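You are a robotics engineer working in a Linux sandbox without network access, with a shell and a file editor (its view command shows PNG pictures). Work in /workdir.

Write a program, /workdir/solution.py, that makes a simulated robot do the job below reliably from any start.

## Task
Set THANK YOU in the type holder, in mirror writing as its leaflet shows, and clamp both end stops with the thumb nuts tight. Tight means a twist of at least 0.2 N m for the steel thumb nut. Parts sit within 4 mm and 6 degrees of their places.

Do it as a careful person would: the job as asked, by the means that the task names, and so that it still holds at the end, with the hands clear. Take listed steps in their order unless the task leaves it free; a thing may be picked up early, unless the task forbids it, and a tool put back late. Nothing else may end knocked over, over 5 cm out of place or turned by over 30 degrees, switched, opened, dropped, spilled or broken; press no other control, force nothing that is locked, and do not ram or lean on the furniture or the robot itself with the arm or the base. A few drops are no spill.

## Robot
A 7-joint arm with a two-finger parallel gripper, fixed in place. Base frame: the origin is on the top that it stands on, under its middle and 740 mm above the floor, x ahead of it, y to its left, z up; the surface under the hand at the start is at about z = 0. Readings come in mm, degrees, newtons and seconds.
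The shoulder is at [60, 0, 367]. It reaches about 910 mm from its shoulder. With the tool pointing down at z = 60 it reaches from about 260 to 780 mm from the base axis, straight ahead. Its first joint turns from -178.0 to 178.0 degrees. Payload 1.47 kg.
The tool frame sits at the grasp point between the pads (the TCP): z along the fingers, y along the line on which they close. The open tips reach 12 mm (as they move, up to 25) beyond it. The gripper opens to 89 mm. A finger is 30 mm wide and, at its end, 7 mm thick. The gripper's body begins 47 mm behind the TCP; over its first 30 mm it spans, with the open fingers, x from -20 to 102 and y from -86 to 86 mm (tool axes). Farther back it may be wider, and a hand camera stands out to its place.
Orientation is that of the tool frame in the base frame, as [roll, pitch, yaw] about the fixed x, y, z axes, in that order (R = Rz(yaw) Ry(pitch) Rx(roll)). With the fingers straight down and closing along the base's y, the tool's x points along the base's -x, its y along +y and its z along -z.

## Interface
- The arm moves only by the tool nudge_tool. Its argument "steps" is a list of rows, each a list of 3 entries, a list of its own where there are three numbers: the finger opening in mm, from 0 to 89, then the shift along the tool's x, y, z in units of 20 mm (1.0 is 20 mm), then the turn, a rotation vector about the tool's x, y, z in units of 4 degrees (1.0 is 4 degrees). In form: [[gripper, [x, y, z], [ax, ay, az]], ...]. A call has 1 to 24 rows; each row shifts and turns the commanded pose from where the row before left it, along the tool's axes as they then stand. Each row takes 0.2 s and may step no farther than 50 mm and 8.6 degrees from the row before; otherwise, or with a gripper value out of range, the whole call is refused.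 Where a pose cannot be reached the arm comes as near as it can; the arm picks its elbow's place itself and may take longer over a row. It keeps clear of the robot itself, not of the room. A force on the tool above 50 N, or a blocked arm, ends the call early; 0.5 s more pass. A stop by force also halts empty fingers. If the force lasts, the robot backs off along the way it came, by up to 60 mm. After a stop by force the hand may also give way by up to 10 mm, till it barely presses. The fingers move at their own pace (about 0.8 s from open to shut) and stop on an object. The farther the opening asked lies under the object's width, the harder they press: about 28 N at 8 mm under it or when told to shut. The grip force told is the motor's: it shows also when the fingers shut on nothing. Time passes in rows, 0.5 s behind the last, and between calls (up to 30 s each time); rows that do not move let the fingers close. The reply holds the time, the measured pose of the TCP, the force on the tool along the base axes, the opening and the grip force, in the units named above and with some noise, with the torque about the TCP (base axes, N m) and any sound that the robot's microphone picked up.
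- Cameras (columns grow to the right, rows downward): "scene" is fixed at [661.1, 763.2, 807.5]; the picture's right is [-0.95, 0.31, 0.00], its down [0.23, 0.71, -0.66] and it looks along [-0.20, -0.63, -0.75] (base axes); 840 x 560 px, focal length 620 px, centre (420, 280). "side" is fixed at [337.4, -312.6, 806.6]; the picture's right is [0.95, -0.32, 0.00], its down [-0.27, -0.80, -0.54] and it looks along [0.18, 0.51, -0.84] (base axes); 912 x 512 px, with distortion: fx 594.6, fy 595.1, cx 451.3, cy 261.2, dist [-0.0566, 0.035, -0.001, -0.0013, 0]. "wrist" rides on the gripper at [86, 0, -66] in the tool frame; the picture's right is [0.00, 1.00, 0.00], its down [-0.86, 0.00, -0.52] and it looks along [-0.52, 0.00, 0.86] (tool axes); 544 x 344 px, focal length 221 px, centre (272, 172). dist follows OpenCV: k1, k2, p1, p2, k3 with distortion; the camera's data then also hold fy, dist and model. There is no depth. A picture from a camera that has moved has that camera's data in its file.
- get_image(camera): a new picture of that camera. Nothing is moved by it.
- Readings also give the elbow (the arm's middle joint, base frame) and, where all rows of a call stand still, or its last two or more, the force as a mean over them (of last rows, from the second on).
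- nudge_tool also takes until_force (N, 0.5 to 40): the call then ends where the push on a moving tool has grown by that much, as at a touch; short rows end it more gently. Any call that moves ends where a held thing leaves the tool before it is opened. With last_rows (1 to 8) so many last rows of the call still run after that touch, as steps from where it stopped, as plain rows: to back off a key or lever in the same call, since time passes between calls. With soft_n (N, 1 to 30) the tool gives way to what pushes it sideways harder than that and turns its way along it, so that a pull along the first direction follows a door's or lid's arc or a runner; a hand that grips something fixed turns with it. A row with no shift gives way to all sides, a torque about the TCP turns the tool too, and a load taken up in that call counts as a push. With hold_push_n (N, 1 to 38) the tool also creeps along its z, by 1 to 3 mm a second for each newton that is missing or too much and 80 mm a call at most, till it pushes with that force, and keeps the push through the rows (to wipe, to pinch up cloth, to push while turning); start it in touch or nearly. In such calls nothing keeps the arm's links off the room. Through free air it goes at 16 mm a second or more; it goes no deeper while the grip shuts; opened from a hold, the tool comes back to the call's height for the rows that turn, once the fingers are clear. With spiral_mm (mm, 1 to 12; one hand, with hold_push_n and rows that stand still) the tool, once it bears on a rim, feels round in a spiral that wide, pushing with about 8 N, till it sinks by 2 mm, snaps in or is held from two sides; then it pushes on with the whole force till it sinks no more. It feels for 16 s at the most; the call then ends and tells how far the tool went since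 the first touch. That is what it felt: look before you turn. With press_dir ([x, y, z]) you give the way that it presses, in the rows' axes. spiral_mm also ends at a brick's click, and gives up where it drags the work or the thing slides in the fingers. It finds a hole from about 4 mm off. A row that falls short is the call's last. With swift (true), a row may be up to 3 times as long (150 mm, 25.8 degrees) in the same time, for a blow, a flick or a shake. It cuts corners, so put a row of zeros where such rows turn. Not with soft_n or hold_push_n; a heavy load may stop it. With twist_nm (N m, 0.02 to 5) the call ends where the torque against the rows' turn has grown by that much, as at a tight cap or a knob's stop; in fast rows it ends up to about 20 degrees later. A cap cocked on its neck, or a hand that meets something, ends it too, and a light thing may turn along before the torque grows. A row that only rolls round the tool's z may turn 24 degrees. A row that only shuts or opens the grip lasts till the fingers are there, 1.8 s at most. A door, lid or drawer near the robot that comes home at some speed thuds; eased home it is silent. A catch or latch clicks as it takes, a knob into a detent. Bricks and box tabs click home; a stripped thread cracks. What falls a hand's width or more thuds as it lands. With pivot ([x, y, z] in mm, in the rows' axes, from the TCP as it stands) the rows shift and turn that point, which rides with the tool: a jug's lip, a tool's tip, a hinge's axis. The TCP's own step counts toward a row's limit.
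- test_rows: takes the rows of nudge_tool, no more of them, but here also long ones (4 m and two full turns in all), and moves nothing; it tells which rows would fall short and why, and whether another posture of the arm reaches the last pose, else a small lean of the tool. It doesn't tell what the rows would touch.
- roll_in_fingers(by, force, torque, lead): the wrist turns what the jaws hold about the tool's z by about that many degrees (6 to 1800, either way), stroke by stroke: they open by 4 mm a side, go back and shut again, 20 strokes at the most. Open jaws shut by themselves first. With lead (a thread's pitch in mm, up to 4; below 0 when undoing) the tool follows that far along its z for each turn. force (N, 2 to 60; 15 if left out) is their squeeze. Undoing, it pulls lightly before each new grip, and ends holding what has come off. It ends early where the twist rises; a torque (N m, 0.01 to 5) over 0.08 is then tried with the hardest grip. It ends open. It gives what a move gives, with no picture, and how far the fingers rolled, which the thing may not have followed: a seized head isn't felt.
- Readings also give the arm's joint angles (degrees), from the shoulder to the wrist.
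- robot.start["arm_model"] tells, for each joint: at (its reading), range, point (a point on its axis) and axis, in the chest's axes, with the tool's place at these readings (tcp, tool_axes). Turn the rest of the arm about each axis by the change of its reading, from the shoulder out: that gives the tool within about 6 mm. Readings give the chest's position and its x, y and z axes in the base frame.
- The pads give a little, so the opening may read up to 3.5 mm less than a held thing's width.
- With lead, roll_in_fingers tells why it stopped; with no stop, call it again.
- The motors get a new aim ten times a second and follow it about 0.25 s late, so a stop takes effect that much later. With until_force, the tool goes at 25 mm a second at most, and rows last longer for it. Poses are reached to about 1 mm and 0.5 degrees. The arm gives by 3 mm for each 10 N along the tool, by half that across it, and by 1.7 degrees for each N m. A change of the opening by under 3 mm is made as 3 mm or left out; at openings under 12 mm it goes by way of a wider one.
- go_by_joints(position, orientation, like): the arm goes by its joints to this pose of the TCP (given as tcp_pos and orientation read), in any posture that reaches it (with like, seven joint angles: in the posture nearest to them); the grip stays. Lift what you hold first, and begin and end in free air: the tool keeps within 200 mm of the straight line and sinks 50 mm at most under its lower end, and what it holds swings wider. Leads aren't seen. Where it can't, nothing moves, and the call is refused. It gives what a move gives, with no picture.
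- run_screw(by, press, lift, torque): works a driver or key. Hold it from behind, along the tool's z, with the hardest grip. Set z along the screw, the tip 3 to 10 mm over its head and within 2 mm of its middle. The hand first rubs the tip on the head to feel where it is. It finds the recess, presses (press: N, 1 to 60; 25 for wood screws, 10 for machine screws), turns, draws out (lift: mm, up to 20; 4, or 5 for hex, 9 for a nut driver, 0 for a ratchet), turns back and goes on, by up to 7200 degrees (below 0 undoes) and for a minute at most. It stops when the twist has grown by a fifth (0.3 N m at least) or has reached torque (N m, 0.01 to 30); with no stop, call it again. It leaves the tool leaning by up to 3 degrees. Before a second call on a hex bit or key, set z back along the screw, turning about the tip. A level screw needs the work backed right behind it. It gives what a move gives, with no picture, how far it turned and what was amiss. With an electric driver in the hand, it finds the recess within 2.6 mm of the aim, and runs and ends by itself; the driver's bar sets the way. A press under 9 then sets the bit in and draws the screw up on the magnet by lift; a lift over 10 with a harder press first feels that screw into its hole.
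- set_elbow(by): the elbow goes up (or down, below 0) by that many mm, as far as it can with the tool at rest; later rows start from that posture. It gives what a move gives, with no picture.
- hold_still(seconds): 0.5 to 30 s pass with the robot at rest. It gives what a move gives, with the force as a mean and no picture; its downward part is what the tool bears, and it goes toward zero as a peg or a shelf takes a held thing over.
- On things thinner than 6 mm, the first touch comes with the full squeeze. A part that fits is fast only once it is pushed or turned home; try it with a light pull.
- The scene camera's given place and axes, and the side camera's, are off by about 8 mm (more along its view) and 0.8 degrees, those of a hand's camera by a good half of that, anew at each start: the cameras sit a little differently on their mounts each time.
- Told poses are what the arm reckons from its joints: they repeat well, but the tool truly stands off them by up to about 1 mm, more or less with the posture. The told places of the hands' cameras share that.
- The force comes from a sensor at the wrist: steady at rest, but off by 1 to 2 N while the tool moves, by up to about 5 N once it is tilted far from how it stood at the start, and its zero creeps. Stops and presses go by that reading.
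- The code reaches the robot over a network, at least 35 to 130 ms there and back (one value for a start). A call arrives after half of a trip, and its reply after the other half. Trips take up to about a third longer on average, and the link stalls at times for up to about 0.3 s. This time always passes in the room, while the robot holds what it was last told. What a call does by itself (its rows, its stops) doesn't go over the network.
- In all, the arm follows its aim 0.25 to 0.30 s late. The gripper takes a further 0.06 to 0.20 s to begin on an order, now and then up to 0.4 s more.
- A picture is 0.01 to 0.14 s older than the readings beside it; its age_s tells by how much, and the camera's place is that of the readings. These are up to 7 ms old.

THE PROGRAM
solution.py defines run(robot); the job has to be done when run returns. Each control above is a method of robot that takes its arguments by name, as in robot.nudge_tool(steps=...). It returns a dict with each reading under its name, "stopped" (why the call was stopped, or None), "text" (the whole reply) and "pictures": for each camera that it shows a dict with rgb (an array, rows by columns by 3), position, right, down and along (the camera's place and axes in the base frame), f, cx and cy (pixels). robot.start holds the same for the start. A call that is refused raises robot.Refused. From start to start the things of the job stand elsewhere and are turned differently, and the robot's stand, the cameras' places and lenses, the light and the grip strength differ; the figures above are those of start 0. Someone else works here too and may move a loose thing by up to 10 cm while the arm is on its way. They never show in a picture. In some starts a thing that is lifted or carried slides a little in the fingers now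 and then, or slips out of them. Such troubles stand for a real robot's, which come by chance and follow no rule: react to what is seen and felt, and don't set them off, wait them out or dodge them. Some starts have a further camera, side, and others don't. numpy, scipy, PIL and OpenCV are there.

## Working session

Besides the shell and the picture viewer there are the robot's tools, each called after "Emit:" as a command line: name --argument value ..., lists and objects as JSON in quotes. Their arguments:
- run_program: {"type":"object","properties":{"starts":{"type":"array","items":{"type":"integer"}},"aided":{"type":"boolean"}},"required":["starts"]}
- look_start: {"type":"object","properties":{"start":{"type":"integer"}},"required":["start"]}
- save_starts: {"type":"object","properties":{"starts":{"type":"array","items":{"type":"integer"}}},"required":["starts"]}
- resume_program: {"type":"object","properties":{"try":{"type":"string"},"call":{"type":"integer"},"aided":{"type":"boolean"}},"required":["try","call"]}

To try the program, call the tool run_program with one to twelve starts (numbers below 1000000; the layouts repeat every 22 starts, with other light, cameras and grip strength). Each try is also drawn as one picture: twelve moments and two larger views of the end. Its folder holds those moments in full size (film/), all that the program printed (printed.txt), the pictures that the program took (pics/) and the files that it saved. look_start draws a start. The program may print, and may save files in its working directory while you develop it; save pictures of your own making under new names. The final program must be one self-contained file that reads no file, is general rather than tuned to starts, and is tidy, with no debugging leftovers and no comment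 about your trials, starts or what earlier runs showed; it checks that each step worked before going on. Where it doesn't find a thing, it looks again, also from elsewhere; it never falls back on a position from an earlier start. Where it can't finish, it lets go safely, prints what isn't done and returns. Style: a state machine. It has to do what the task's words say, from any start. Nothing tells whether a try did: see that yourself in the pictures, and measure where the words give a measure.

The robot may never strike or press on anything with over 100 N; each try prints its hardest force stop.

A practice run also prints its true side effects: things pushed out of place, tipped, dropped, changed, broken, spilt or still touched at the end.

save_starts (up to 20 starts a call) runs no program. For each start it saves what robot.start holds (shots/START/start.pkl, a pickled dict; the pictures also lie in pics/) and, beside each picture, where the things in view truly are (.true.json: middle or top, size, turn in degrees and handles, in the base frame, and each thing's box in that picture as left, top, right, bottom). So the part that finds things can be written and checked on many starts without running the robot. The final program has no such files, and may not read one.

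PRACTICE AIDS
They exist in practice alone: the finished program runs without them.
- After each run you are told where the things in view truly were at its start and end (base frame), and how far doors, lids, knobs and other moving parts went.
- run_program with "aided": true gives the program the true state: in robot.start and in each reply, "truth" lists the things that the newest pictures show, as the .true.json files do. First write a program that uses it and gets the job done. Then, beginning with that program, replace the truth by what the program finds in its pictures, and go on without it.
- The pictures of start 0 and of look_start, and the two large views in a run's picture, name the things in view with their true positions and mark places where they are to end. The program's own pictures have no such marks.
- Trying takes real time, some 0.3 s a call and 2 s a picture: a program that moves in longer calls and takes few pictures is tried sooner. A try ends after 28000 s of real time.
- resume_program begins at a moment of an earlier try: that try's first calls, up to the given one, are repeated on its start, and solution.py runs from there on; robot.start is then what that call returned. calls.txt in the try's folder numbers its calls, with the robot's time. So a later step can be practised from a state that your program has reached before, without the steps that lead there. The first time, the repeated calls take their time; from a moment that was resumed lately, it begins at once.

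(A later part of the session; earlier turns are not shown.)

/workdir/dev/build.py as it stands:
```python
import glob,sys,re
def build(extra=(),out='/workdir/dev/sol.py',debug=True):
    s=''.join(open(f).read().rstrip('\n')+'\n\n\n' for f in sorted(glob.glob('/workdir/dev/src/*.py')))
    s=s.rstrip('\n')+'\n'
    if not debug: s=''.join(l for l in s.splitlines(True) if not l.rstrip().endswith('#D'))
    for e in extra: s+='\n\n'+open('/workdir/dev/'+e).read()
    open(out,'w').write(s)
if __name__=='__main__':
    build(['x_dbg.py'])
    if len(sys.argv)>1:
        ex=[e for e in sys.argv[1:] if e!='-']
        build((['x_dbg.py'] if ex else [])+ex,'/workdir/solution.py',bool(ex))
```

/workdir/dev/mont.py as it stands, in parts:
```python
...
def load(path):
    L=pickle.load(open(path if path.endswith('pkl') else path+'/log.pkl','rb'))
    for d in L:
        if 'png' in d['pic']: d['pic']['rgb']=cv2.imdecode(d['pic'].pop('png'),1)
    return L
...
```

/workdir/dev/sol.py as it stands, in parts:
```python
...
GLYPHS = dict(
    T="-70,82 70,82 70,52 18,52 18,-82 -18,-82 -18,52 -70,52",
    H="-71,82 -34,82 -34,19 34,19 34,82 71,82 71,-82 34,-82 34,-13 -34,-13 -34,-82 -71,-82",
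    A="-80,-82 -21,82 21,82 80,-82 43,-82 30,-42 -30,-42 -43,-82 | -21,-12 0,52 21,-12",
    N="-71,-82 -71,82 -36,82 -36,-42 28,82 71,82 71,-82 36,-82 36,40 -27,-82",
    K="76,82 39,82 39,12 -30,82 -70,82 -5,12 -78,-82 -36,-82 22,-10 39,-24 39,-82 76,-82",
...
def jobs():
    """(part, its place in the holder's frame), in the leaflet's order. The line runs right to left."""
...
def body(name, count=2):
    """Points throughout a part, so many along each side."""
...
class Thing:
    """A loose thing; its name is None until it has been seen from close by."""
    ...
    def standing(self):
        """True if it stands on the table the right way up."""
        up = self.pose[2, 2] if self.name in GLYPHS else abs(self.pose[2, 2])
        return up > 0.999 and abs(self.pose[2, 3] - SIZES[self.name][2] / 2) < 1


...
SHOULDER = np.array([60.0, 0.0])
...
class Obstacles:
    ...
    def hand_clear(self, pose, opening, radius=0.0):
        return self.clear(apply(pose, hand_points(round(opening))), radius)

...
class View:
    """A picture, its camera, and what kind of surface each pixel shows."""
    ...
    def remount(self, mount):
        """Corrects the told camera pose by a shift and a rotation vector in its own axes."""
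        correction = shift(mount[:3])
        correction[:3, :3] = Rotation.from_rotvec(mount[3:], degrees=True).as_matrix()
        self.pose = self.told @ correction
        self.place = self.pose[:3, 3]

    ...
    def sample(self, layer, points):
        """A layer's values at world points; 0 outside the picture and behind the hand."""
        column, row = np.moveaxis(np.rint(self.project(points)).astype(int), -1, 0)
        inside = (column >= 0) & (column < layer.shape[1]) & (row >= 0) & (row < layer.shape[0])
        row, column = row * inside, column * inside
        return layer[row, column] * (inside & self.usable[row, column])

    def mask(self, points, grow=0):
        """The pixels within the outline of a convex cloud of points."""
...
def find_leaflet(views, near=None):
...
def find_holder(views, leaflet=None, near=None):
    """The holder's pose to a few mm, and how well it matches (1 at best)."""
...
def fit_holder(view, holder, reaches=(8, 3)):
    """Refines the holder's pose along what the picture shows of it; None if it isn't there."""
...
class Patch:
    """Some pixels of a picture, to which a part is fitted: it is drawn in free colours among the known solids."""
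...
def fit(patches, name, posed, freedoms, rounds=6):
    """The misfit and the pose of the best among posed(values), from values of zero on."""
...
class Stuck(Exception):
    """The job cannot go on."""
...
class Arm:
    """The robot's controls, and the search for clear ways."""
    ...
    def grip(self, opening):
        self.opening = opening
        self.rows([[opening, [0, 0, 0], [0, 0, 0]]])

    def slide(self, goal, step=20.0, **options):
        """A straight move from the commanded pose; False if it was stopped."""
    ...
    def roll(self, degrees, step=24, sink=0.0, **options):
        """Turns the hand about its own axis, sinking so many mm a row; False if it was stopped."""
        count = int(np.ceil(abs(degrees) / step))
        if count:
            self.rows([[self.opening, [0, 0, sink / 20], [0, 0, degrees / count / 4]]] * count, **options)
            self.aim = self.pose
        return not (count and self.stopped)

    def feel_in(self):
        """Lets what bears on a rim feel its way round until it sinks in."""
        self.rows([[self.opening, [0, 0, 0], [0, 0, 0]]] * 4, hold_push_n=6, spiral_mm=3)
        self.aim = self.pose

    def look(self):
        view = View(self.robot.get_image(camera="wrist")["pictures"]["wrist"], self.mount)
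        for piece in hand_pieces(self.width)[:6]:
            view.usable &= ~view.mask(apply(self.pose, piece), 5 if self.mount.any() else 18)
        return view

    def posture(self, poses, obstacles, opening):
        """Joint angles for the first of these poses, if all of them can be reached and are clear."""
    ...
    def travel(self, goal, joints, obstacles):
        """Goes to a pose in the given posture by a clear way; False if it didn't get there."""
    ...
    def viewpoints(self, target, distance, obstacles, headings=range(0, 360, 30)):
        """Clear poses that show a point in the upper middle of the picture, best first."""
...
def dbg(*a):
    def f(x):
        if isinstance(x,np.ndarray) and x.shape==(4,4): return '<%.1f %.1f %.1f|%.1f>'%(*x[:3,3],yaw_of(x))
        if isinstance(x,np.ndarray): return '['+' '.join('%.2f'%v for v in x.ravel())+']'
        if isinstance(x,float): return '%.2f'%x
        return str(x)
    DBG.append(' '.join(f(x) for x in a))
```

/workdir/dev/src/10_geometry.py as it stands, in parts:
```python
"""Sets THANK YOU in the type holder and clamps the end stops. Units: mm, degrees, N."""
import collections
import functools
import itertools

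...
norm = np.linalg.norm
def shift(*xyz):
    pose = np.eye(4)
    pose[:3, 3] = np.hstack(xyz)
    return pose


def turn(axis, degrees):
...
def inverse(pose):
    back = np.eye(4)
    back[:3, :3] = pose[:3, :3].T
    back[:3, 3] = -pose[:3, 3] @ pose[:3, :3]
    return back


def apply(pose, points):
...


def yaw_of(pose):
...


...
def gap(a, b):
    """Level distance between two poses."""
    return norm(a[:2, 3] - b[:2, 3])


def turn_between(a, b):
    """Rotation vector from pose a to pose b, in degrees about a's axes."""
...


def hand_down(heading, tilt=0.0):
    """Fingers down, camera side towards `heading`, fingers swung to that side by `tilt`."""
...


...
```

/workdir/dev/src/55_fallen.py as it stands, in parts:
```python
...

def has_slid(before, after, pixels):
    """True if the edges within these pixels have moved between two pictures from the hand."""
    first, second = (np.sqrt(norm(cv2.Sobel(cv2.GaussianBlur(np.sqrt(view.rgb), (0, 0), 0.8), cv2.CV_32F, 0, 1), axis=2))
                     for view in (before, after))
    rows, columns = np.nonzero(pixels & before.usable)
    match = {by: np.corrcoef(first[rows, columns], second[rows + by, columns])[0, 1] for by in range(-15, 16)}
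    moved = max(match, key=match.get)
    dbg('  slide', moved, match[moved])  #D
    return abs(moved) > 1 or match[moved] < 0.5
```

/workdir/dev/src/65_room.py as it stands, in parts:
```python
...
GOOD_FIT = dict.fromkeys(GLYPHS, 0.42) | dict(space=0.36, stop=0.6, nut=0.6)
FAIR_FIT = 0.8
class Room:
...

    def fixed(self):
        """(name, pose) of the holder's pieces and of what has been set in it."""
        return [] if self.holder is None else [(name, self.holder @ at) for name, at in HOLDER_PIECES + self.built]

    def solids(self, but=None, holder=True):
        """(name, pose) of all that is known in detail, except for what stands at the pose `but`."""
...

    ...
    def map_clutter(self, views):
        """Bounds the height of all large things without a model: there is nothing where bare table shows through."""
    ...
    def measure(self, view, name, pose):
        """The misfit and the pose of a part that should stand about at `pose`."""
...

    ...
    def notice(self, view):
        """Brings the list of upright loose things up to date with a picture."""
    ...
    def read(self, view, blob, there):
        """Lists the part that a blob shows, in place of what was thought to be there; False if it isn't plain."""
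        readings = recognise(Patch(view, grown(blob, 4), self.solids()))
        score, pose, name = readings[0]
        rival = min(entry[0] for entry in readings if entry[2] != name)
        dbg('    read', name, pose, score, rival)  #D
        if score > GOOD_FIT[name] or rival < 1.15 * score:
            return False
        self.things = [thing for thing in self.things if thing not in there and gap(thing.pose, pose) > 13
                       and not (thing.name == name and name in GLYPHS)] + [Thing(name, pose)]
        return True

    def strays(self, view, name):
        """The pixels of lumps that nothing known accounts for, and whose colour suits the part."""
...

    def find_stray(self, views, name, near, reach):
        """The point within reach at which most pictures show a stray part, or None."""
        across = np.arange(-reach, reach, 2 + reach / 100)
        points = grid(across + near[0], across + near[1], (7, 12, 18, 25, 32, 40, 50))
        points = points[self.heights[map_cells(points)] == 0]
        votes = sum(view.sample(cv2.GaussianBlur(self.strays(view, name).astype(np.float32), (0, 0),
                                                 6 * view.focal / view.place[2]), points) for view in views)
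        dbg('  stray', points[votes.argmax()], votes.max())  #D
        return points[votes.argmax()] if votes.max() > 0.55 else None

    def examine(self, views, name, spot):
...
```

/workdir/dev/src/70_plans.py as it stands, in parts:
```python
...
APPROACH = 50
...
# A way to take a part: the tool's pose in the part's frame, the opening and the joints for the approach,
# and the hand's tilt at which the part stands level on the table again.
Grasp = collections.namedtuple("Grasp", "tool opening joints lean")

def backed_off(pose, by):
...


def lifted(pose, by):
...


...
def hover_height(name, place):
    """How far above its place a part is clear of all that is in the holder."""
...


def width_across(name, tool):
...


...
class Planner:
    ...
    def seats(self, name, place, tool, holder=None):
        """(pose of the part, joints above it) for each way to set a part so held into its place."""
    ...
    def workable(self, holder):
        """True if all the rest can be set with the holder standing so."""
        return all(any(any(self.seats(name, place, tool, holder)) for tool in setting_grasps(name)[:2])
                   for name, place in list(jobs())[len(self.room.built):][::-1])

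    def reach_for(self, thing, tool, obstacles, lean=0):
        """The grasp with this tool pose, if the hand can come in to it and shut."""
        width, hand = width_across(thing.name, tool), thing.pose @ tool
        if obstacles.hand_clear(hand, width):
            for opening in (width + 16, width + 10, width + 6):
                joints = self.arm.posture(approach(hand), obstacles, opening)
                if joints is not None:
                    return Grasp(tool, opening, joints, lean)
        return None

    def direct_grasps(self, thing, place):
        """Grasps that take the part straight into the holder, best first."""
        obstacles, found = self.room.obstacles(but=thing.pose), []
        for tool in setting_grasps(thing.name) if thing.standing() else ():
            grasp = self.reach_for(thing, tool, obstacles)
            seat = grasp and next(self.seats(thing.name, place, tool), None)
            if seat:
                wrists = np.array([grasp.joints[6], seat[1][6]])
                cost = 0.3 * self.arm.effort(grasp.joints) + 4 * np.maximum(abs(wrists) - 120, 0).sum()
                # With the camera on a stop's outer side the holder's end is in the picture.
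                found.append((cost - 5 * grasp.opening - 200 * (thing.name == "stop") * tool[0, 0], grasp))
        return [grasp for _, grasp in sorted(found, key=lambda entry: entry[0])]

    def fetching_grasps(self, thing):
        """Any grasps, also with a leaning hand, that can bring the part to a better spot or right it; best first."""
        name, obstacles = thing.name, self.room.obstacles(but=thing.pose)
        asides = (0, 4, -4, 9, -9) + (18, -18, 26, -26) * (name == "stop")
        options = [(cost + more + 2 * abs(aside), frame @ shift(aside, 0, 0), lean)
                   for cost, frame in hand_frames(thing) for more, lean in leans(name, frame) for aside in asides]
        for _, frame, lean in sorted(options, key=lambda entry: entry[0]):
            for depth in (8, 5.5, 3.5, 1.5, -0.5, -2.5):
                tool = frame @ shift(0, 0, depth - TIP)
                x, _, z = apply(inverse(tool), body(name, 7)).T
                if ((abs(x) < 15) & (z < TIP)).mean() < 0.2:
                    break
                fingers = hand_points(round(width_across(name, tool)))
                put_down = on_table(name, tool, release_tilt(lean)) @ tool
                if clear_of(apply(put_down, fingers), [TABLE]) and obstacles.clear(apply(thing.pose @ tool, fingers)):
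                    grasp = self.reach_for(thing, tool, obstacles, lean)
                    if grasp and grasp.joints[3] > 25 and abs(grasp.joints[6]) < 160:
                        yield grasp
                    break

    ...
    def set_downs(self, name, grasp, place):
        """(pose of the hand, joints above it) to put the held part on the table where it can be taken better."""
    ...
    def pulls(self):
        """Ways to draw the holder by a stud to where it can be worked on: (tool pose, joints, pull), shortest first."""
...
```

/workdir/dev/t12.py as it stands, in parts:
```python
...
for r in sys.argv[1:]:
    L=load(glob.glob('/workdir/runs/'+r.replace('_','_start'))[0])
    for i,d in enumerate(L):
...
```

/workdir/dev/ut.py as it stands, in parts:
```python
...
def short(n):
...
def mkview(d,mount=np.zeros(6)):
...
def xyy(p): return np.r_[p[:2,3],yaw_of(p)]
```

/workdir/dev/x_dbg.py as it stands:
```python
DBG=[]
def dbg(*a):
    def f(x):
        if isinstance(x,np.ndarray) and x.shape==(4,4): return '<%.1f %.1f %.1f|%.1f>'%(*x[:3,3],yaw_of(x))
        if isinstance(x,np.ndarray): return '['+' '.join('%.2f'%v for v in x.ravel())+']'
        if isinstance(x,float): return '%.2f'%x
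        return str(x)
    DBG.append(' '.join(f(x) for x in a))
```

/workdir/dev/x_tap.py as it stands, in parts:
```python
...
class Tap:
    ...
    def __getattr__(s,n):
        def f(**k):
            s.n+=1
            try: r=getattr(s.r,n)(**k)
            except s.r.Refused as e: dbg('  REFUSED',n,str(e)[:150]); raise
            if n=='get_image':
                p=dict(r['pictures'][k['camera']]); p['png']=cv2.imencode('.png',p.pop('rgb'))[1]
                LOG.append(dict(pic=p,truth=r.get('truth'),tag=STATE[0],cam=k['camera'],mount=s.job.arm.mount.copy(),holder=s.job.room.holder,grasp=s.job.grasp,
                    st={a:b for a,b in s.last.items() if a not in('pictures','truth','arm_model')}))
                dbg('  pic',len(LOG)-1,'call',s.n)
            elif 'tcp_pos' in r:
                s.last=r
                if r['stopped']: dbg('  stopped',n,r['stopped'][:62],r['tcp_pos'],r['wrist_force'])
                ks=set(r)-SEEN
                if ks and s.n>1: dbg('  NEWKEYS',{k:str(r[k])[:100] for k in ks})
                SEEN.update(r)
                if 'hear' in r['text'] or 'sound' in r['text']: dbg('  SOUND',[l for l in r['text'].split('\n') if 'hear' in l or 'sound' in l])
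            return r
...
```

```bash
cd /workdir && ls runs/020_start26 runs/019_start26 dev | head -80; for r in 019_start26 020_start26; do echo == $r; awk '/^def run\(robot\)/{c++} c>=2' runs/$r/solution.py 2>/dev/null | head -50; cut -c1-220 runs/$r/printed.txt | tail -40; done
```

```text
dev:
AV.pkl
M.pkl
a.png
b.png
base.py
build.py
cal0.py
cal1.py
d0.npy
d1.npy
exp_common.py
kin0.py
lay.py
leaf.pkl
m0.png
m1.png
m2.png
m2.py
m3.png
mont.py
sol.py
src
t1.py
t10.py
t11.py
t12.py
t13.py
t2.py
t3.py
t4.py
t5.py
t6.py
t7.py
t8.py
t9.py
tr.py
ut.py
x_data.py
x_dbg.py
x_e1.py
x_tap.py

runs/019_start26:
calls.txt
film
film.png
pics
printed.txt
solution.py

runs/020_start26:
calls.txt
film
film.png
pics
printed.txt
solution.py
== 019_start26
def run(robot):
    arm=Arm(robot); arm.opening=18; R=[None]
    def rows(r,**k): R[0]=arm.read(robot.nudge_tool(steps=r,**k))
    def p(t): print(t,arm.pose[:3,3].round(1),round(yaw_of(arm.pose)),arm.force,arm.width,arm.stopped and arm.stopped[:16], R[0]['ft_torque'][2], R[0]['text'][-200:] if 'crack' in R[0]['text'] else '')
    def nut():
        print('   nut',[(t['centre'],t['yaw']) for t in robot.get_image(camera='wrist')['truth'] if 'nut' in t['name'] and t['centre'][2]>20])
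    home=shift(286.0,-36.0,57)@hand_down(66)
    def back():
        rows([[36,[0,0,0],[0,0,0]]]); a=wrap(yaw_of(arm.pose)-66-150)+150-360 if abs(wrap(yaw_of(arm.pose)-66))>20 else 0
        if a: rows([[36,[0,0,0],[0,0,a/4/8]]]*8)
        arm.aim=arm.pose; arm.opening=36; arm.slide(home); rows([[18,[0,0,0],[0,0,0]]])
    back(); p('home')
    for k in range(18):
        rows([[18,[0,0,0.005],[0,0,6]]]*7,twist_nm=0.08)
        if k%3==0 or arm.stopped: p(k)
        if arm.stopped: break
        back()
        if k in(0,1,5): nut()
    nut(); back(); p('regrip')
    for k in range(14):
        rows([[18,[0,0,0],[0,0,1]]]+[[18,[0,0,0],[0,0,0]]]*2); p('step')
        if R[0]['ft_torque'][2]>0.45: break
    rows([[36,[0,0,0],[0,0,0]]]); p('open'); nut()
home [285.6 -36.5  57.4] 66 [0.  1.  0.9] 25.2 None -0.01 
0 [286.1 -35.2  56.9] -102 [1.  5.1 0.2] 25.2 None 0.0 
   nut [([286.0, -36.0, 39.0], 3.0)]
   nut [([286.0, -36.0, 39.0], -164.0)]
3 [286.  -35.4  56.2] -102 [2.1 0.6 0.6] 25.6 None -0.01 
   nut [([286.0, -36.0, 37.0], -116.0)]
6 [285.9 -36.   56.4] -102 [1.6 1.5 0.5] 26.0 None -0.03 
9 [285.9 -35.6  56.1] -102 [3.7 2.4 0.6] 26.0 None 0.01 
12 [285.6 -35.7  55.9] -81 [0.4 2.  0.4] 25.2 stopped in row 7 -0.15 
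   nut [([285.0, -36.0, 34.0], 173.0)]
regrip [285.7 -35.3  57.1] 66 [-1.3  4.6  2.9] 25.2 None 0.03 
step [285.8 -35.4  57. ] 62 [-1.7  2.3  0.7] 25.2 None 0.18 
step [285.7 -35.6  56.9] 58 [-2.   4.7  3.9] 25.6 None 0.1 
step [285.5 -36.1  56.8] 54 [-2.4  2.   1.3] 25.6 None 0.15 
step [285.5 -36.   56.7] 50 [-3.3  1.7  3.2] 26.0 None 0.13 
step [285.8 -35.7  56.6] 46 [-2.1  4.4  2.3] 26.0 None 0.09 
step [285.6 -35.9  56.5] 42 [-3.6  1.3  1.9] 26.0 None 0.1 
step [285.7 -35.8  56.4] 38 [-1.6  3.9  0.8] 25.6 None 0.03 
step [285.5 -35.8  56.3] 34 [-2.7  2.6  0.6] 25.2 None -0.01 
step [285.7 -35.6  56.4] 30 [-2.6  2.8  2.2] 25.2 None 0.17 
step [285.6 -35.6  56.3] 26 [-2.4  3.9  0.5] 25.6 None 0.15 
step [285.6 -35.8  56.4] 22 [-2.2  4.7  0.7] 26.0 None 0.09 
step [285.7 -35.7  56.4] 18 [-2.2  4.2  0.9] 26.0 None 0.1 
step [285.9 -35.7  56.3] 14 [-2.3  4.8  1.3] 26.0 None 0.06 
step [286.2 -35.5  56.4] 10 [-0.2  1.3  0.5] 25.6 None 0.07 
open [286.3 -35.7  56.4] 10 [0.  0.9 0.6] 36.0 None -0.01 
   nut [([285.0, -36.0, 33.0], 166.0)]
== 020_start26
def run(robot):
    arm=Arm(robot); arm.opening=18; R=[None]
    def rows(r,**k): R[0]=arm.read(robot.nudge_tool(steps=r,**k))
    def p(t): print(t,arm.pose[:3,3].round(1),round(yaw_of(arm.pose)),arm.force,arm.width,R[0]['grasp_force'],arm.stopped and arm.stopped[:60], R[0]['ft_torque'][2], R[0]['text'][-200:] if 'crack' in R[0]['text'] else '',nut())
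    def nut(): return [(t['centre'][2],t['yaw']) for t in robot.get_image(camera='wrist')['truth'] if 'nut' in t['name'] and t['centre'][2]>20]
    home=shift(285.7,-35.7,57)@hand_down(40)
    def back(g):
        rows([[36,[0,0,0],[0,0,0]]])
        arm.aim=arm.pose; arm.opening=36; arm.slide(home); rows([[g,[0,0,0],[0,0,0]]])
    for g,tw,sp in ((18,.15,1),(18,.22,1),(18,.3,1),(12,.3,1),(0,.3,1),(0,.3,3),(0,.4,3)):
        back(g); rows([[g,[0,0,0],[0,0,sp]]]*12,twist_nm=tw); p((g,tw,sp))
    for tq in (.25,.35,.5):
        back(36); R[0]=arm.read(robot.roll_in_fingers(by=60,force=15,torque=tq,lead=1.0)); p(('roll',tq,R[0]['fingers rolled']))
(18, 0.15, 1) [285.3 -35.9  57.1] 31 [0.4 2.  0.6] 25.2 20.6 stopped in row 3: the torque grew by the amount asked; the c -0.15  [(33.0, 166.0)]
(18, 0.22, 1) [285.9 -35.5  57. ] 29 [0.4 1.2 1.2] 25.2 20.6 stopped in row 4: the torque grew by the amount asked; the c -0.07  [(33.0, 166.0)]
(18, 0.3, 1) [286.  -35.5  56.8] 27 [0.  1.4 1.8] 25.6 20.6 stopped in row 5: the torque grew by the amount asked; the c -0.04  [(33.0, 166.0)]
(12, 0.3, 1) [285.8 -35.7  56.8] -8 [0.  0.9 0.8] 25.6 21.5 None 0.2  [(33.0, 165.0)]
(0, 0.3, 1) [286.  -35.4  57.3] 26 [0.2 1.4 0.8] 25.6 21.9 stopped in row 5: the torque grew by the amount asked; the c -0.03  [(33.0, 165.0)]
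(0, 0.3, 3) [286.1 -35.7  57.1] -4 [0.5 1.3 0.9] 25.6 21.9 stopped in row 5: the torque grew by the amount asked; the c -0.04  [(33.0, 165.0)]
(0, 0.4, 3) [285.6 -35.4  57. ] -104 [0.  1.  2.7] 26.0 22.1 None 0.17  [(33.0, 164.0)]
('roll', 0.25, 60.0) [285.3 -35.5  56.8] -22 [0.1 1.  1. ] 38.7 0.0 None 0.0  [(33.0, 164.0)]
('roll', 0.35, 60.0) [285.7 -35.5  57.1] -20 [0.1 1.4 0.9] 39.3 0.2 None -0.02  [(33.0, 164.0)]
('roll', 0.5, 60.0) [285.7 -35.5  56.7] -20 [0.1 1.4 0.6] 39.3 0.0 None -0.01  [(33.0, 163.0)]
```

```bash
cd /workdir && cat > dev/src/80_job.py <<'EOF'
# ---------------------------------------------------------------- the job

ATTEMPTS = 14
AROUND = range(0, 360, 30)
STROKE, THREAD_TURN = 216, 2160


class Job:
    """The state machine: each state is a method that returns the next one."""

    def __init__(self, robot):
        self.arm, self.room = Arm(robot), Room()
        self.planner = Planner(self.arm, self.room)
        self.setbacks = 0
        self.overviews = []
        self.thing = None       # the part that is being fetched or sought
        self.leads = []         # points at which it may lie
        self.grasp = None
        self.as_gripped = None  # a picture of it in the fingers, and its pixels
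        self.seat = None        # its pose to be in the holder's frame

    def run(self):
        state = self.survey
        while state is not None:
            dbg(state.__name__, self.thing and self.thing.name, self.arm.pose)  #D
            globals().get('STATE', [0])[0] = f"{state.__name__} {self.thing and self.thing.name}"  #D
            try:
                state = state()
            except Slipped:
                state = self.lost
            except (Stuck, self.arm.robot.Refused) as reason:
                state = self.give_up(reason)

    # ------------------------------------------------------------ helpers

    def setback(self, reason, state):
        """Counts something that didn't work, and goes on with the state that mends it."""
        dbg('!', len(self.room.built), reason)  #D
        self.setbacks += 1
        if self.setbacks > ATTEMPTS:
            raise Stuck(reason)
        return state

    def place(self):
        return next(place for name, place in self.room.todo() if name == self.thing.name)

    def go(self, options):
        """Goes to the first of these (pose, joints) that there is a way to."""
        obstacles = self.room.obstacles()
        if not obstacles.hand_clear(self.arm.pose, self.arm.width):
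            self.arm.slide(backed_off(self.arm.aim, 40))
        return any(self.arm.travel(pose, joints, obstacles) for pose, joints in itertools.islice(options, 6))

    def views_of(self, target, distance, *sides):
        """A picture of a point from each of these ranges of headings that the hand can get to."""
        return [self.arm.look() for headings in sides
                if self.go(self.arm.viewpoints(target, distance, self.room.obstacles(), headings))]

    def views_round(self, target, distance, count):
        first = yaw_of(self.arm.pose) + 25 * self.setbacks
        return self.views_of(target, distance, *(first + 360 * i / count + np.array([0, 25, -25, 50, -50])
                                                 for i in range(count)))

    def sweep(self):
        """Pictures of the whole work place from high up; each sweep is taken from other places."""
        ahead = apply(self.room.leaflet, 96 * X)[:2] - SHOULDER
        bearings = np.degrees(np.arctan2(ahead[1], ahead[0])) + np.linspace(-62, 62, 5)
        radius = (420, 480, 360)[self.setbacks % 3]
        views = []
        for index in sorted(range(5), reverse=self.arm.joints[0] > bearings[2]):
            poses = [shift(SHOULDER, 0) @ turn(Z, np.clip(bearings[index], -limit, limit)) @ shift(radius, 0, 330)
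                     @ hand_down(-90 if index > 2 else 90, 18) for limit in (112, 100, 88)]
            postures = [(pose, self.arm.posture([pose], self.room.obstacles(), self.arm.width)) for pose in poses]
            if self.go(entry for entry in postures if entry[1] is not None):
                views.append(self.arm.look())
        return views

    def measure_holder(self):
        """Finds the holder anew after it has moved."""
        before = self.room.holder
        views = self.views_round(before[:3, 3], 300, 3)
        holder = find_holder(views, self.room.leaflet)[0] if views else before
        found = False
        for view in views + self.views_of(holder[:3, 3], 200, yaw_of(holder) + np.array([60, 90, 120, 240, 270, 300])):
            fitted = fit_holder(view, holder, (16, 8, 3))
            if fitted is not None:
                holder, found = fitted, True
        if found:
            self.room.holder = holder @ turn(Z, 180 * (holder[:3, 0] @ before[:3, 0] < 0))
        dbg('  holder anew', found, self.room.holder)  #D

    def tool_at(self, x=0.0, y=0.0, z=0.0):
        """The tool's pose for the held part standing so far off its place, along the axes of that place."""
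        place = self.place()
        return self.room.holder @ place @ shift(x, y, z) @ inverse(place) @ self.seat @ self.grasp.tool

    def off_place(self):
        """How far the held part is from its place, along the axes of that place."""
        return (inverse(self.room.holder @ self.place()) @ self.arm.pose @ inverse(self.grasp.tool))[:3, 3]

    def lower(self, seated):
        """Lowers the held part, feeling past what it catches on; True if it comes within `seated` of its place."""
        for _ in range(4):
            self.arm.slide(lifted(self.arm.aim, -self.off_place()[2] - 2), 1.2, until_force=4)
            dbg('  down', self.off_place(), self.arm.force)  #D
            if self.off_place()[2] < seated:
                return True
            self.arm.feel_in()
            dbg('! felt', self.thing.name, self.off_place(), self.arm.stopped)  #D
        return False

    def let_go(self):
        self.arm.load = None
        self.arm.grip(self.arm.width + 10)
        self.arm.slide(backed_off(self.arm.aim, APPROACH))

    # ------------------------------------------------------------ getting to know the table

    def survey(self):
        self.arm.slide(lifted(self.arm.aim, max(0, 330 - self.arm.pose[2, 3])), 40)
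        self.arm.grip(37)
        scene = View(self.arm.robot.get_image(camera="scene")["pictures"]["scene"])
        self.room.holder = None
        self.room.leaflet, score = find_leaflet([scene])
        dbg('  leaflet', self.room.leaflet, score)  #D
        if score < 0.5:
            self.arm.slide(turn(Z, -20 * np.sign(self.arm.pose[1, 3])) @ self.arm.aim)
            return self.setback("the leaflet was not found", self.survey)
        self.overviews = self.sweep()
        holder, score = find_holder(self.overviews, self.room.leaflet) if self.overviews else (None, 0)
        dbg('  holder', holder, score, len(self.overviews))  #D
        if score < 0.2:
            return self.setback("the holder was not found", self.survey)
        self.room.holder = holder
        return self.calibrate

    def calibrate(self):
        """Measures the holder, and with it how the hand's camera sits."""
        holder, views = self.room.holder, []
        for x, y, heading, distance in ((70, 0, 90, 230), (0, 60, 0, 200), (-70, 0, 270, 230), (0, -60, 180, 200)):
            headings = yaw_of(holder) + heading + np.array([0, 25, -25])
            views += self.views_of(apply(holder, (x, y, 12)), distance + 15 * self.setbacks, headings)
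        mount, holder, error = calibrate(views, holder) if len(views) > 2 else (None, None, np.inf)
        dbg('  calibrated', mount, holder, error, len(views))  #D
        if error > 0.8:
            return self.setback("the holder could not be measured", self.survey)
        self.arm.mount, self.room.holder = mount, holder
        for view in self.overviews:
            view.remount(mount)
        self.room.leaflet = find_leaflet(self.overviews, self.room.leaflet)[0]
        self.room.map_clutter(self.overviews + views)
        for view in self.overviews + views:
            self.room.notice(view)
        dbg('  leaflet', self.room.leaflet, 'things', len(self.room.things))  #D
        return self.inspect

    def inspect(self):
        """Looks from close by at the next thing that isn't known yet."""
        unknown = [thing for thing in self.room.things if thing.name is None and thing.looks < 3]
        if not unknown:
            dbg('  things', *[f"{t.name}{t.pose[:2, 3].round().astype(int).tolist()}" for t in self.room.things])  #D
            return self.choose
        thing = min(unknown, key=lambda thing: gap(thing.pose, self.arm.pose))
        headings = yaw_of(self.arm.pose) + np.arange(90, 271, 30) if thing.looks else AROUND
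        thing.looks += 1
        dbg('  look at', thing.pose, thing.looks)  #D
        for view in self.views_of(thing.pose[:3, 3], 190 - 20 * thing.looks, headings):
            self.room.notice(view)
        return self.inspect

    def make_room(self):
        """Draws the holder by a stud to where the hand can work on all of it."""
        self.arm.grip(20)
        for tool, joints, pull in itertools.islice(self.planner.pulls(), 4):
            if self.go([(backed_off(tool, APPROACH), joints)]):
                break
        else:
            raise Stuck("the holder stands where the hand cannot work on it")
        dbg('  pull', tool, pull)  #D
        if self.arm.slide(tool, 5, until_force=8):
            self.arm.grip(0)
            self.arm.slide(shift(pull) @ tool, 3)
            self.arm.grip(20)
        self.arm.slide(backed_off(self.arm.aim, APPROACH))
        self.arm.grip(37)
        self.measure_holder()
        return self.setback("the holder stands in the way of the hand", self.choose)

    # ------------------------------------------------------------ finding a part again

    def lost(self):
        self.arm.grip(37)
        self.arm.slide(backed_off(self.arm.aim, 30))
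        self.thing.pose = self.arm.pose @ inverse(self.grasp.tool)
        return self.setback(f"the {self.thing.name} slipped out of the fingers", self.search)

    def search(self):
        """Looks for a part round where it last was, and then all over the table."""
        name, near = self.thing.name, self.thing.pose[:3, 3] * (1, 1, 0)
        self.room.strike(self.thing)
        views = self.views_round(near, 280, 2)
        self.leads = self.room.find_strays(views, name, near, 180)
        if not self.leads or self.thing.looks:
            views += self.sweep()
            self.leads = self.room.find_strays(views, name, near, 800)
        self.overviews = views
        return self.examine

    def examine(self):
        """Looks from all sides at the next lead, to see if it is the part and how it lies."""
        name = self.thing.name
        if not self.leads:
            for view in self.overviews:
                self.room.notice(view)
            return self.setback(f"the {name} was not found", self.inspect)
        spot = self.leads.pop(0)
        views = self.views_round(spot, 140, 3)
        spot = (self.room.find_strays(views, name, spot, 40) + [spot])[0]
        score, pose = self.room.examine(views, name, spot)
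        dbg('! examined', name, pose, 0 if pose is None else pose[2, :3], score, len(views))  #D
        if score > FAIR_FIT:
            return self.examine
        self.room.enter(name, pose)
        return self.choose

    # ------------------------------------------------------------ fetching a part

    def choose(self):
        if not self.room.todo():
            return self.finish
        if not self.planner.workable(self.room.holder):
            return self.make_room
        name = self.room.todo()[0][0]
        known = [thing for thing in self.room.things if thing.name == name]
        if not known:
            self.thing = Thing(name, self.room.holder)
            self.thing.looks = 1
            return self.search
        self.thing = min(known, key=lambda thing: (thing.standing(), gap(thing.pose, self.arm.pose)))
        return self.approach

    def approach(self):
        """Brings the open hand before the part, and measures where that is now."""
        thing = self.thing
        grasps = self.planner.direct_grasps(thing, self.place()) or self.planner.fetching_grasps(thing)
        for self.grasp in itertools.islice(grasps, 4):
            if abs(self.grasp.opening - self.arm.opening) > 1:
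                self.arm.grip(self.grasp.opening)
            if self.go([(backed_off(thing.pose @ self.grasp.tool, APPROACH), self.grasp.joints)]):
                break
        else:
            return self.setback(f"the {thing.name} cannot be reached", self.search)
        view, before = self.arm.look(), thing.pose
        score, pose = self.room.measure(view, thing.name, before)
        dbg('  measured', score, inverse(before) @ pose, self.grasp.direct, self.grasp.opening, self.grasp.lean)  #D
        if score > (GOOD_FIT[thing.name] if thing.standing() else FAIR_FIT):
            return self.setback(f"the {thing.name} is no longer where it was seen", self.search)
        thing.pose = pose
        if gap(before, pose) > 3 or norm(turn_between(before, pose)) > 6:
            return self.setback(f"the {thing.name} has moved", self.approach)
        return self.take

    def take(self):
        """Grips the part, measures how it sits in the fingers, and lifts it."""
        name, hand = self.thing.name, self.thing.pose @ self.grasp.tool
        self.arm.slide(backed_off(hand, 30))
        if not self.arm.slide(hand, 4, until_force=6):
            self.arm.slide(backed_off(hand, APPROACH))
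            return self.setback(f"the fingers met something beside the {name}", self.search)
        self.arm.grip(0)
        view, tool = self.arm.look(), self.grasp.tool @ shift(0, 0, (inverse(hand) @ self.arm.pose)[2, 3])
        held = self.arm.pose @ inverse(tool)
        patch = Patch(view, view.mask(apply(held, body(name)), 4), self.room.solids(but=self.thing.pose))
        score, pose = fit([patch], name, lambda v: self.arm.pose @ shift(v[0], v[1], 0) @ inverse(tool), 2)
        thinner = width_across(name, tool) - self.arm.width
        dbg('  gripped', thinner, score, (inverse(self.arm.pose) @ pose)[:3, 3] - inverse(tool)[:3, 3])  #D
        if self.arm.width < 10 or self.grasp.direct and (abs(thinner) > 3.5 or gap(held, pose) > 2.5 or score > FAIR_FIT):
            self.arm.grip(self.grasp.opening)
            self.arm.slide(backed_off(hand, APPROACH))
            return self.setback(f"the {name} does not sit right in the fingers", self.approach)
        self.grasp = self.grasp._replace(tool=inverse(pose) @ self.arm.pose if self.grasp.direct else tool)
        self.as_gripped = view, view.mask(apply(pose, body(name)), 1)
        self.room.strike(self.thing)
        self.arm.load = apply(inverse(tool), body(name))
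        self.arm.slide(lifted(hand, 45), 12)
        return self.carry if self.grasp.direct else self.setback(f"the {name} lies awkwardly", self.set_down)

    def set_down(self):
        """Puts the held part on a free spot, from where it can be taken with a better grasp."""
        if not self.go(self.planner.set_downs(self.thing.name, self.grasp, self.place())):
            raise Stuck(f"there is no free spot for the {self.thing.name}")
        self.arm.slide(lifted(self.arm.aim, -40), 2, until_force=3)
        self.thing.pose = self.arm.pose @ inverse(self.grasp.tool)
        dbg('  put', self.thing.pose, self.thing.pose[2, :3])  #D
        self.let_go()
        self.leads = [self.thing.pose[:3, 3]]
        return self.examine

    # ------------------------------------------------------------ setting it

    def carry(self):
        """Brings the part above its place, and checks both."""
        name, place = self.thing.name, self.place()
        for self.seat, joints in sorted(self.planner.seats(name, place, self.grasp.tool), key=lambda seat: abs(seat[1][6])):
            if self.go([(self.tool_at(z=hover_height(name, place)), joints)]):
                break
        else:
            return self.setback(f"there is no way to the place of the {name}", self.set_down)
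        view = self.arm.look()
        if has_slid(*self.as_gripped, view):
            return self.setback(f"the {name} has slid in the fingers", self.set_down)
        view.usable &= ~view.mask(apply(self.arm.pose, self.arm.load), 4)
        holder = fit_holder(view, self.room.holder)
        dbg('  holder', None if holder is None else inverse(self.room.holder) @ holder)  #D
        if holder is None or gap(holder, self.room.holder) > 3:
            self.measure_holder()
            return self.setback("the holder is not where it was", self.carry)
        self.room.holder = holder
        return {"stop": self.insert_stop, "nut": self.insert_nut}.get(name, self.insert_type)

    def withdraw(self):
        """Takes a part that doesn't go in out again, to grip it anew."""
        self.arm.slide(lifted(self.arm.aim, hover_height(self.thing.name, self.place()) - self.off_place()[2]), 5)
        return self.setback(f"the {self.thing.name} does not go into its place", self.set_down)

    def insert_type(self):
        """Lowers a type into the channel a little short of the line, then slides it up to its neighbour."""
        self.arm.slide(self.tool_at(x=-4, z=30))
        self.arm.slide(self.tool_at(x=-4, z=14), 6)
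        if not self.lower(3):
            return self.withdraw
        _, y, z = self.off_place()
        self.arm.slide(self.tool_at(0.3, y, z + 0.3), 1)
        dbg('  slid', self.off_place(), self.arm.force)  #D
        self.let_go()
        return self.check

    def insert_stop(self):
        """Brings a stop up to the end of the line, then lowers it over its stud."""
        self.arm.slide(self.tool_at(x=3, z=38))
        self.arm.slide(self.tool_at(x=3, z=28), 4)
        self.arm.slide(self.tool_at(z=28), 1.5)
        if not self.lower(2):
            return self.withdraw
        self.let_go()
        return self.check

    def insert_nut(self):
        self.arm.slide(self.tool_at(z=15), 4)
        if not self.lower(8):
            return self.withdraw
        self.arm.load = None
        return self.run_down

    def regrip_nut(self):
        """Opens, turns the hand back and shuts on the nut again."""
        self.arm.grip(36)
        self.arm.roll(-self.arm.joints[6] - STROKE / 2)
        self.arm.aim = self.arm.pose
        self.arm.slide(shift(self.tool_at(z=1.5)[:3, 3]) @ hand_down(yaw_of(self.arm.pose)))
        self.arm.grip(0)

    def run_down(self):
        """Turns the nut down its thread, stroke by stroke, until it bears on the stop."""
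        turned = stiff = 0
        while stiff < (1 if turned > 0.8 * THREAD_TURN else 3):
            if turned > 1.6 * THREAD_TURN:
                self.let_go()
                return self.setback("a nut does not take its thread", self.search)
            self.regrip_nut()
            start = self.arm.joints[6]
            stiff = 0 if self.arm.roll(STROKE, sink=0.1, twist_nm=0.12) else stiff + 1
            turned += self.arm.joints[6] - start
            dbg('  stroke', start, turned, stiff, self.off_place(), self.arm.width, self.arm.force)  #D
        return self.tighten

    def tighten(self):
        """Twists the nut slowly until the wrist has felt well over 0.2 N m."""
        felt = 0
        for twist in (0.3, 0.3, 0.3, 0.26, 0.26, 0.23, 0.23):
            if felt < 2:
                self.regrip_nut()
                start = self.arm.joints[6]  #D
                felt += not self.arm.roll(48, 4, twist_nm=twist) and "torque" in self.arm.stopped
                dbg('  proof', twist, felt, self.arm.joints[6] - start)  #D
        self.let_go()
        if not felt:
            return self.setback("a nut does not come tight", self.return_to_nut)
        return self.check

    def return_to_nut(self):
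        self.arm.grip(36)
        self.arm.slide(self.arm.aim @ shift(0, 0, APPROACH), 4, until_force=6)
        return self.run_down

    def check(self):
        """Makes sure from a picture that the part sits in its place."""
        name, place = self.thing.name, self.room.holder @ self.place()
        score, pose = self.room.measure(self.arm.look(), name, place)
        dbg('  checked', name, score, inverse(place) @ pose)  #D
        self.room.built.append(self.room.todo()[0])
        self.setbacks = 0
        return self.choose

    def finish(self):
        self.views_of(self.room.holder[:3, 3], 200, yaw_of(self.room.holder) + np.array([90, 270, 60, 240, 120, 300]))
        print("THANK YOU is set and both end stops are clamped.")

    def give_up(self, reason):
        """Puts down what the hand holds, draws it clear and tells what is left."""
        dbg('! GIVE UP', reason)  #D
        with contextlib.suppress(Stuck, Slipped, self.arm.robot.Refused):
            if self.arm.load is not None:
                self.go(self.planner.set_downs(self.thing.name, self.grasp, self.place()))
                self.arm.slide(lifted(self.arm.aim, -self.arm.pose[2, 3]), 3, until_force=3)
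            self.let_go()
        print(f"Not done: {', '.join(name for name, _ in self.room.todo())}; {reason}.")


def run(robot):
    Job(robot).run()
EOF
python3 - <<'EOF'
import re
def sub(f,a,b):
    s=open(f).read(); assert s.count(a)==1,(f,a,s.count(a)); open(f,'w').write(s.replace(a,b))
sub('dev/src/10_geometry.py','import collections\n','import collections\nimport contextlib\n')
f='dev/src/65_room.py'
sub(f,'''    def fixed(self):''','''    def todo(self):
        return list(jobs())[len(self.built):]

    def strike(self, thing):
        self.things = [other for other in self.things if other is not thing]

    def enter(self, name, pose):
        """Lists a part, in place of what was thought to be there and of where it was thought to be."""
        self.things = [thing for thing in self.things if gap(thing.pose, pose) > (13 if thing.name else 25)
                       and not (thing.name == name and name in GLYPHS)] + [Thing(name, pose)]

    def fixed(self):''')
sub(f,'''        self.things = [thing for thing in self.things if thing not in there and gap(thing.pose, pose) > 13
                       and not (thing.name == name and name in GLYPHS)] + [Thing(name, pose)]
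''','''        self.things = [thing for thing in self.things if thing not in there]
        self.enter(name, pose)
''')
sub(f,'''    def find_stray(self, views, name, near, reach):
        """The point within reach at which most pictures show a stray part, or None."""''','''    def find_strays(self, views, name, near, reach):
        """Points within reach at which the pictures show a stray part, the surest first."""''')
sub(f,'''        votes = sum(view.sample(cv2.GaussianBlur(self.strays(view, name).astype(np.float32), (0, 0),
                                                 6 * view.focal / view.place[2]), points) for view in views)
        dbg('  stray', points[votes.argmax()], votes.max())  #D
        return points[votes.argmax()] if votes.max() > 0.55 else None
''','''        votes, found = np.zeros(len(points)), []
        for view in views:
            blur = 6 * view.focal / view.place[2]
            votes += view.sample(cv2.GaussianBlur(self.strays(view, name).astype(np.float32), (0, 0), blur), points)
        while len(found) < 3 and (votes > 0.55).any():
            found.append(points[votes.argmax()])
            dbg('  stray', found[-1], votes.max())  #D
            votes[norm(points - found[-1], axis=1) < 55] = 0
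        return found
''')
f='dev/src/70_plans.py'
sub(f,'''# and the hand's tilt at which the part stands level on the table again.
Grasp = collections.namedtuple("Grasp", "tool opening joints lean")''','''# the hand's tilt at which the part stands level on the table again, and whether it can be set so.
Grasp = collections.namedtuple("Grasp", "tool opening joints lean direct")''')
sub(f,'list(jobs())[len(self.room.built):][::-1]','self.room.todo()[::-1]')
sub(f,'def reach_for(self, thing, tool, obstacles, lean=0):','def reach_for(self, thing, tool, obstacles, lean, direct):')
sub(f,'Grasp(tool, opening, joints, lean)','Grasp(tool, opening, joints, lean, direct)')
sub(f,'self.reach_for(thing, tool, obstacles)','self.reach_for(thing, tool, obstacles, 0, True)')
sub(f,'self.reach_for(thing, tool, obstacles, lean)','self.reach_for(thing, tool, obstacles, lean, False)')
sub('dev/src/55_fallen.py','def has_slid(before, after, pixels):','def has_slid(before, pixels, after):')
sub('dev/x_tap.py','grasp=s.job.grasp,','grasp=s.job.grasp and s.job.grasp.tool,things=[(t.name,t.pose) for t in s.job.room.things],built=len(s.job.room.built),leaflet=s.job.room.leaflet,')
EOF
python3 dev/build.py x_tap.py
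cat > dev/t14.py <<'EOF'
from ut import *
for r in sys.argv[1:]:
    L=load(glob.glob('/workdir/runs/'+r.replace('_','_start'))[0])
    sc=View(L[0]['pic']); lf,s=find_leaflet([sc]); vs=[mkview(d) for d in L[1:6] if d['tag'].startswith('survey') and d['cam']=='wrist']
    t=time.time(); h,s2=find_holder(vs,lf); tr=[t for d in L[:6] for t in d['truth'] if short(t['name'])=='holder'][0]
    print(r,round(s,2),xyy(h),round(s2,2),tr['centre'],tr['yaw'],len(vs),round(time.time()-t,1))
EOF
python3 dev/t14.py 014_0 015_24 015_26 015_28 015_29 015_30 015_31
```

```text
014_0 1.0 [487. 144.  45.] 0.89 [488.0, 149.0, 19.0] -135.0 5 0.5
015_24 1.0 [123.28 347.28 151.86] 0.98 [123.0, 350.0, 19.0] -30.0 5 0.3
015_26 0.97 [ 245.5 -139.5   66. ] 0.89 [240.0, -141.0, 19.0] -114.0 5 0.5
015_28 1.0 [ 88. 369. 174.] 0.96 [88.0, 366.0, 19.0] -6.0 4 0.2
015_29 1.0 [103.  450.  100.5] 1.09 [108.0, 438.0, 19.0] -80.0 5 0.3
015_30 0.97 [221.5  352.5   87.75] 1.01 [222.0, 350.0, 19.0] 85.0 5 0.3
015_31 1.0 [244.   322.5   84.75] 0.82 [245.0, 318.0, 19.0] 85.0 5 0.4
```

```bash
cd /workdir && sed -i 's/if score < 0.2:/if score < 0.4:/' dev/src/80_job.py && python3 dev/build.py x_tap.py
```

```text
(no output)
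```

Emit:
run_program --starts '[0,26]' --aided true

```text
start 0: the program ran to its end; ended at 682 s after 474 calls; force stops 0; side effects: none; picture: runs/022_start0/film.png
truly, at the start (base frame, mm): type holder middle [488.0, 149.0, 19.0], turned -135.0 degrees; letter t type middle [531.0, 395.0, 12.0], turned -9.0 degrees; letter h type middle [483.0, 33.0, 12.0], turned -2.0 degrees; letter a type middle [734.0, 136.0, 12.0], turned -179.0 degrees; letter n type middle [380.0, -83.0, 12.0], turned -70.0 degrees; letter k type middle [759.0, 396.0, 12.0], turned 148.0 degrees; brass space middle [468.0, -121.0, 10.0], turned -105.0 degrees; letter y type middle [394.0, 149.0, 12.0], turned -142.0 degrees; letter o type middle [246.0, 58.0, 12.0], turned 156.0 degrees; letter u type middle [473.0, 246.0, 12.0], turned 45.0 degrees; black end stop middle [560.0, 92.0, 8.0], turned -41.0 degrees; black end stop middle [539.0, 12.0, 8.0], turned 38.0 degrees; steel thumb nut middle [635.0, 235.0, 7.0], turned 177.0 degrees; steel thumb nut middle [441.0, -9.0, 7.0], turned 17.0 degrees; letter e type middle [696.0, 315.0, 12.0], turned -132.0 degrees
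truly, at the end (base frame, mm): type holder middle [488.0, 149.0, 19.0], turned -135.0 degrees; letter t type middle [536.0, 197.0, 32.0], turned 45.0 degrees; letter h type middle [525.0, 185.0, 32.0], turned 45.0 degrees; letter a type middle [512.0, 173.0, 32.0], turned 45.0 degrees; letter n type middle [500.0, 161.0, 32.0], turned 45.0 degrees; letter k type middle [488.0, 149.0, 32.0], turned 45.0 degrees; brass space middle [477.0, 138.0, 30.0], turned -135.0 degrees; letter y type middle [466.0, 127.0, 32.0], turned 45.0 degrees; letter o type middle [453.0, 114.0, 32.0], turned -135.0 degrees; letter u type middle [441.0, 102.0, 32.0], turned 45.0 degrees; black end stop middle [561.0, 221.0, 19.0], turned 45.0 degrees; black end stop middle [415.0, 76.0, 19.0], turned -135.0 degrees; steel thumb nut middle [407.0, 68.0, 33.0], turned 94.0 degrees; steel thumb nut middle [569.0, 230.0, 33.0], turned 174.0 degrees; letter v type middle [276.0, -7.0, 12.0], turned -135.0 degrees; letter e type middle [696.0, 315.0, 12.0], turned -132.0 degrees
THANK YOU is set and both end stops are clamped.
! 4 the K lies awkwardly
! examined K <572.9 327.9 11.5|-122.9> [0.00 0.00 1.00] 0.68 3
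! 4 the K is no longer where it was seen
! examined K <577.5 324.4 11.5|-119.3> [0.00 0.00 1.00] 0.69 3
! 4 the K is no longer where it was seen
! examined K <577.5 324.3 11.5|-120.5> [0.00 0.00 1.00] 0.67 3
! 4 the K is no longer where it was seen
! examined K <577.7 324.7 11.5|-120.1> [0.00 -0.00 1.00] 0.67 3
! 4 the K is no longer where it was seen
! examined K <575.3 325.0 12.5|148.9> [-0.01 0.02 1.00] 0.21 3
! 7 the O lies awkwardly
! examined O <299.9 149.3 11.5|155.5> [-0.00 0.00 1.00] 0.22 3
! felt stop [-0.40 -0.63 -0.15] stopped in row 4: it sank and bears again, or is held from two sides; the commanded pose is now the measured one
END clock 682.10 calls 474 pics 105 cpu 30.78

start 26: the program ran to its end; ended at 783 s after 550 calls; force stops 0; side effects: none; picture: runs/022_start26/film.png
truly, at the start (base frame, mm): type holder middle [240.0, -141.0, 19.0], turned -114.0 degrees; letter t type middle [553.0, -315.0, 12.0], turned 108.0 degrees; letter h type middle [-69.0, -313.0, 12.0], turned 145.0 degrees; letter a type middle [580.0, -454.0, 12.0], turned 75.0 degrees; letter n type middle [-103.0, -439.0, 12.0], turned 71.0 degrees; letter k type middle [471.0, -305.0, 12.0], turned 121.0 degrees; brass space middle [20.0, -309.0, 10.0], turned -138.0 degrees; letter y type middle [557.0, -106.0, 12.0], turned -99.0 degrees; letter o type middle [64.0, -343.0, 12.0], turned -29.0 degrees; letter u type middle [478.0, -257.0, 12.0], turned -90.0 degrees; black end stop middle [295.0, -366.0, 8.0], turned 102.0 degrees; black end stop middle [-166.0, -315.0, 8.0], turned -90.0 degrees; steel thumb nut middle [58.0, -223.0, 7.0], turned -44.0 degrees; steel thumb nut middle [-17.0, -252.0, 7.0], turned 19.0 degrees; type leaflet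 middle [262.0, -528.0, 133.0], turned -179.0 degrees; letter r type middle [-70.0, -270.0, 12.0], turned 180.0 degrees
truly, at the end (base frame, mm): type holder middle [240.0, -141.0, 19.0], turned -114.0 degrees; letter t type middle [268.0, -77.0, 32.0], turned 66.0 degrees; letter h type middle [262.0, -92.0, 32.0], turned 66.0 degrees; letter a type middle [255.0, -108.0, 32.0], turned 66.0 degrees; letter n type middle [248.0, -124.0, 32.0], turned -114.0 degrees; letter k type middle [400.0, -275.0, 12.0], turned 106.0 degrees; brass space middle [20.0, -309.0, 10.0], turned -138.0 degrees; letter y type middle [557.0, -106.0, 12.0], turned -99.0 degrees; letter o type middle [64.0, -343.0, 12.0], turned -29.0 degrees; letter u type middle [478.0, -257.0, 12.0], turned -90.0 degrees; black end stop middle [295.0, -366.0, 8.0], turned 102.0 degrees; black end stop middle [-166.0, -315.0, 8.0], turned -90.0 degrees; steel thumb nut middle [58.0, -223.0, 7.0], turned -44.0 degrees; steel thumb nut middle [-17.0, -252.0, 7.0], turned 19.0 degrees; letter e type middle [515.0, -270.0, 12.0], turned -177.0 degrees; type leaflet middle [262.0, -528.0, 133.0], turned -179.0 degrees
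Not done: K, space, Y, O, U, stop, stop, nut, nut; the K lies awkwardly.
t was seen
! examined K <399.9 -275.5 11.5|-165.0> [-0.00 -0.00 1.00] 0.68 3
! 4 the K is no longer where it was seen
! examined K <401.3 -275.1 11.5|-163.8> [0.00 0.00 1.00] 0.67 3
! 4 the K is no longer where it was seen
! examined K <399.7 -275.0 11.5|15.8> [0.00 0.00 1.00] 0.68 3
! 4 the K is no longer where it was seen
! examined K <400.0 -275.7 11.5|-164.4> [0.00 0.00 1.00] 0.67 3
! 4 the K is no longer where it was seen
! examined K <399.8 -273.4 13.8|105.1> [-0.01 -0.01 1.00] 0.23 3
! 4 the K lies awkwardly
! examined K <402.8 -276.9 11.5|-163.6> [-0.00 -0.00 1.00] 0.65 3
! 4 the K is no longer where it was seen
! examined K <401.6 -276.4 11.5|-163.2> [-0.00 0.00 1.00] 0.68 3
! 4 the K is no longer where it was seen
! examined K <400.5 -275.0 13.8|105.5> [-0.00 -0.01 1.00] 0.22 3
! 4 the K lies awkwardly
! GIVE UP the K lies awkwardly
END clock 783.10 calls 550 pics 172 cpu 71.31
```

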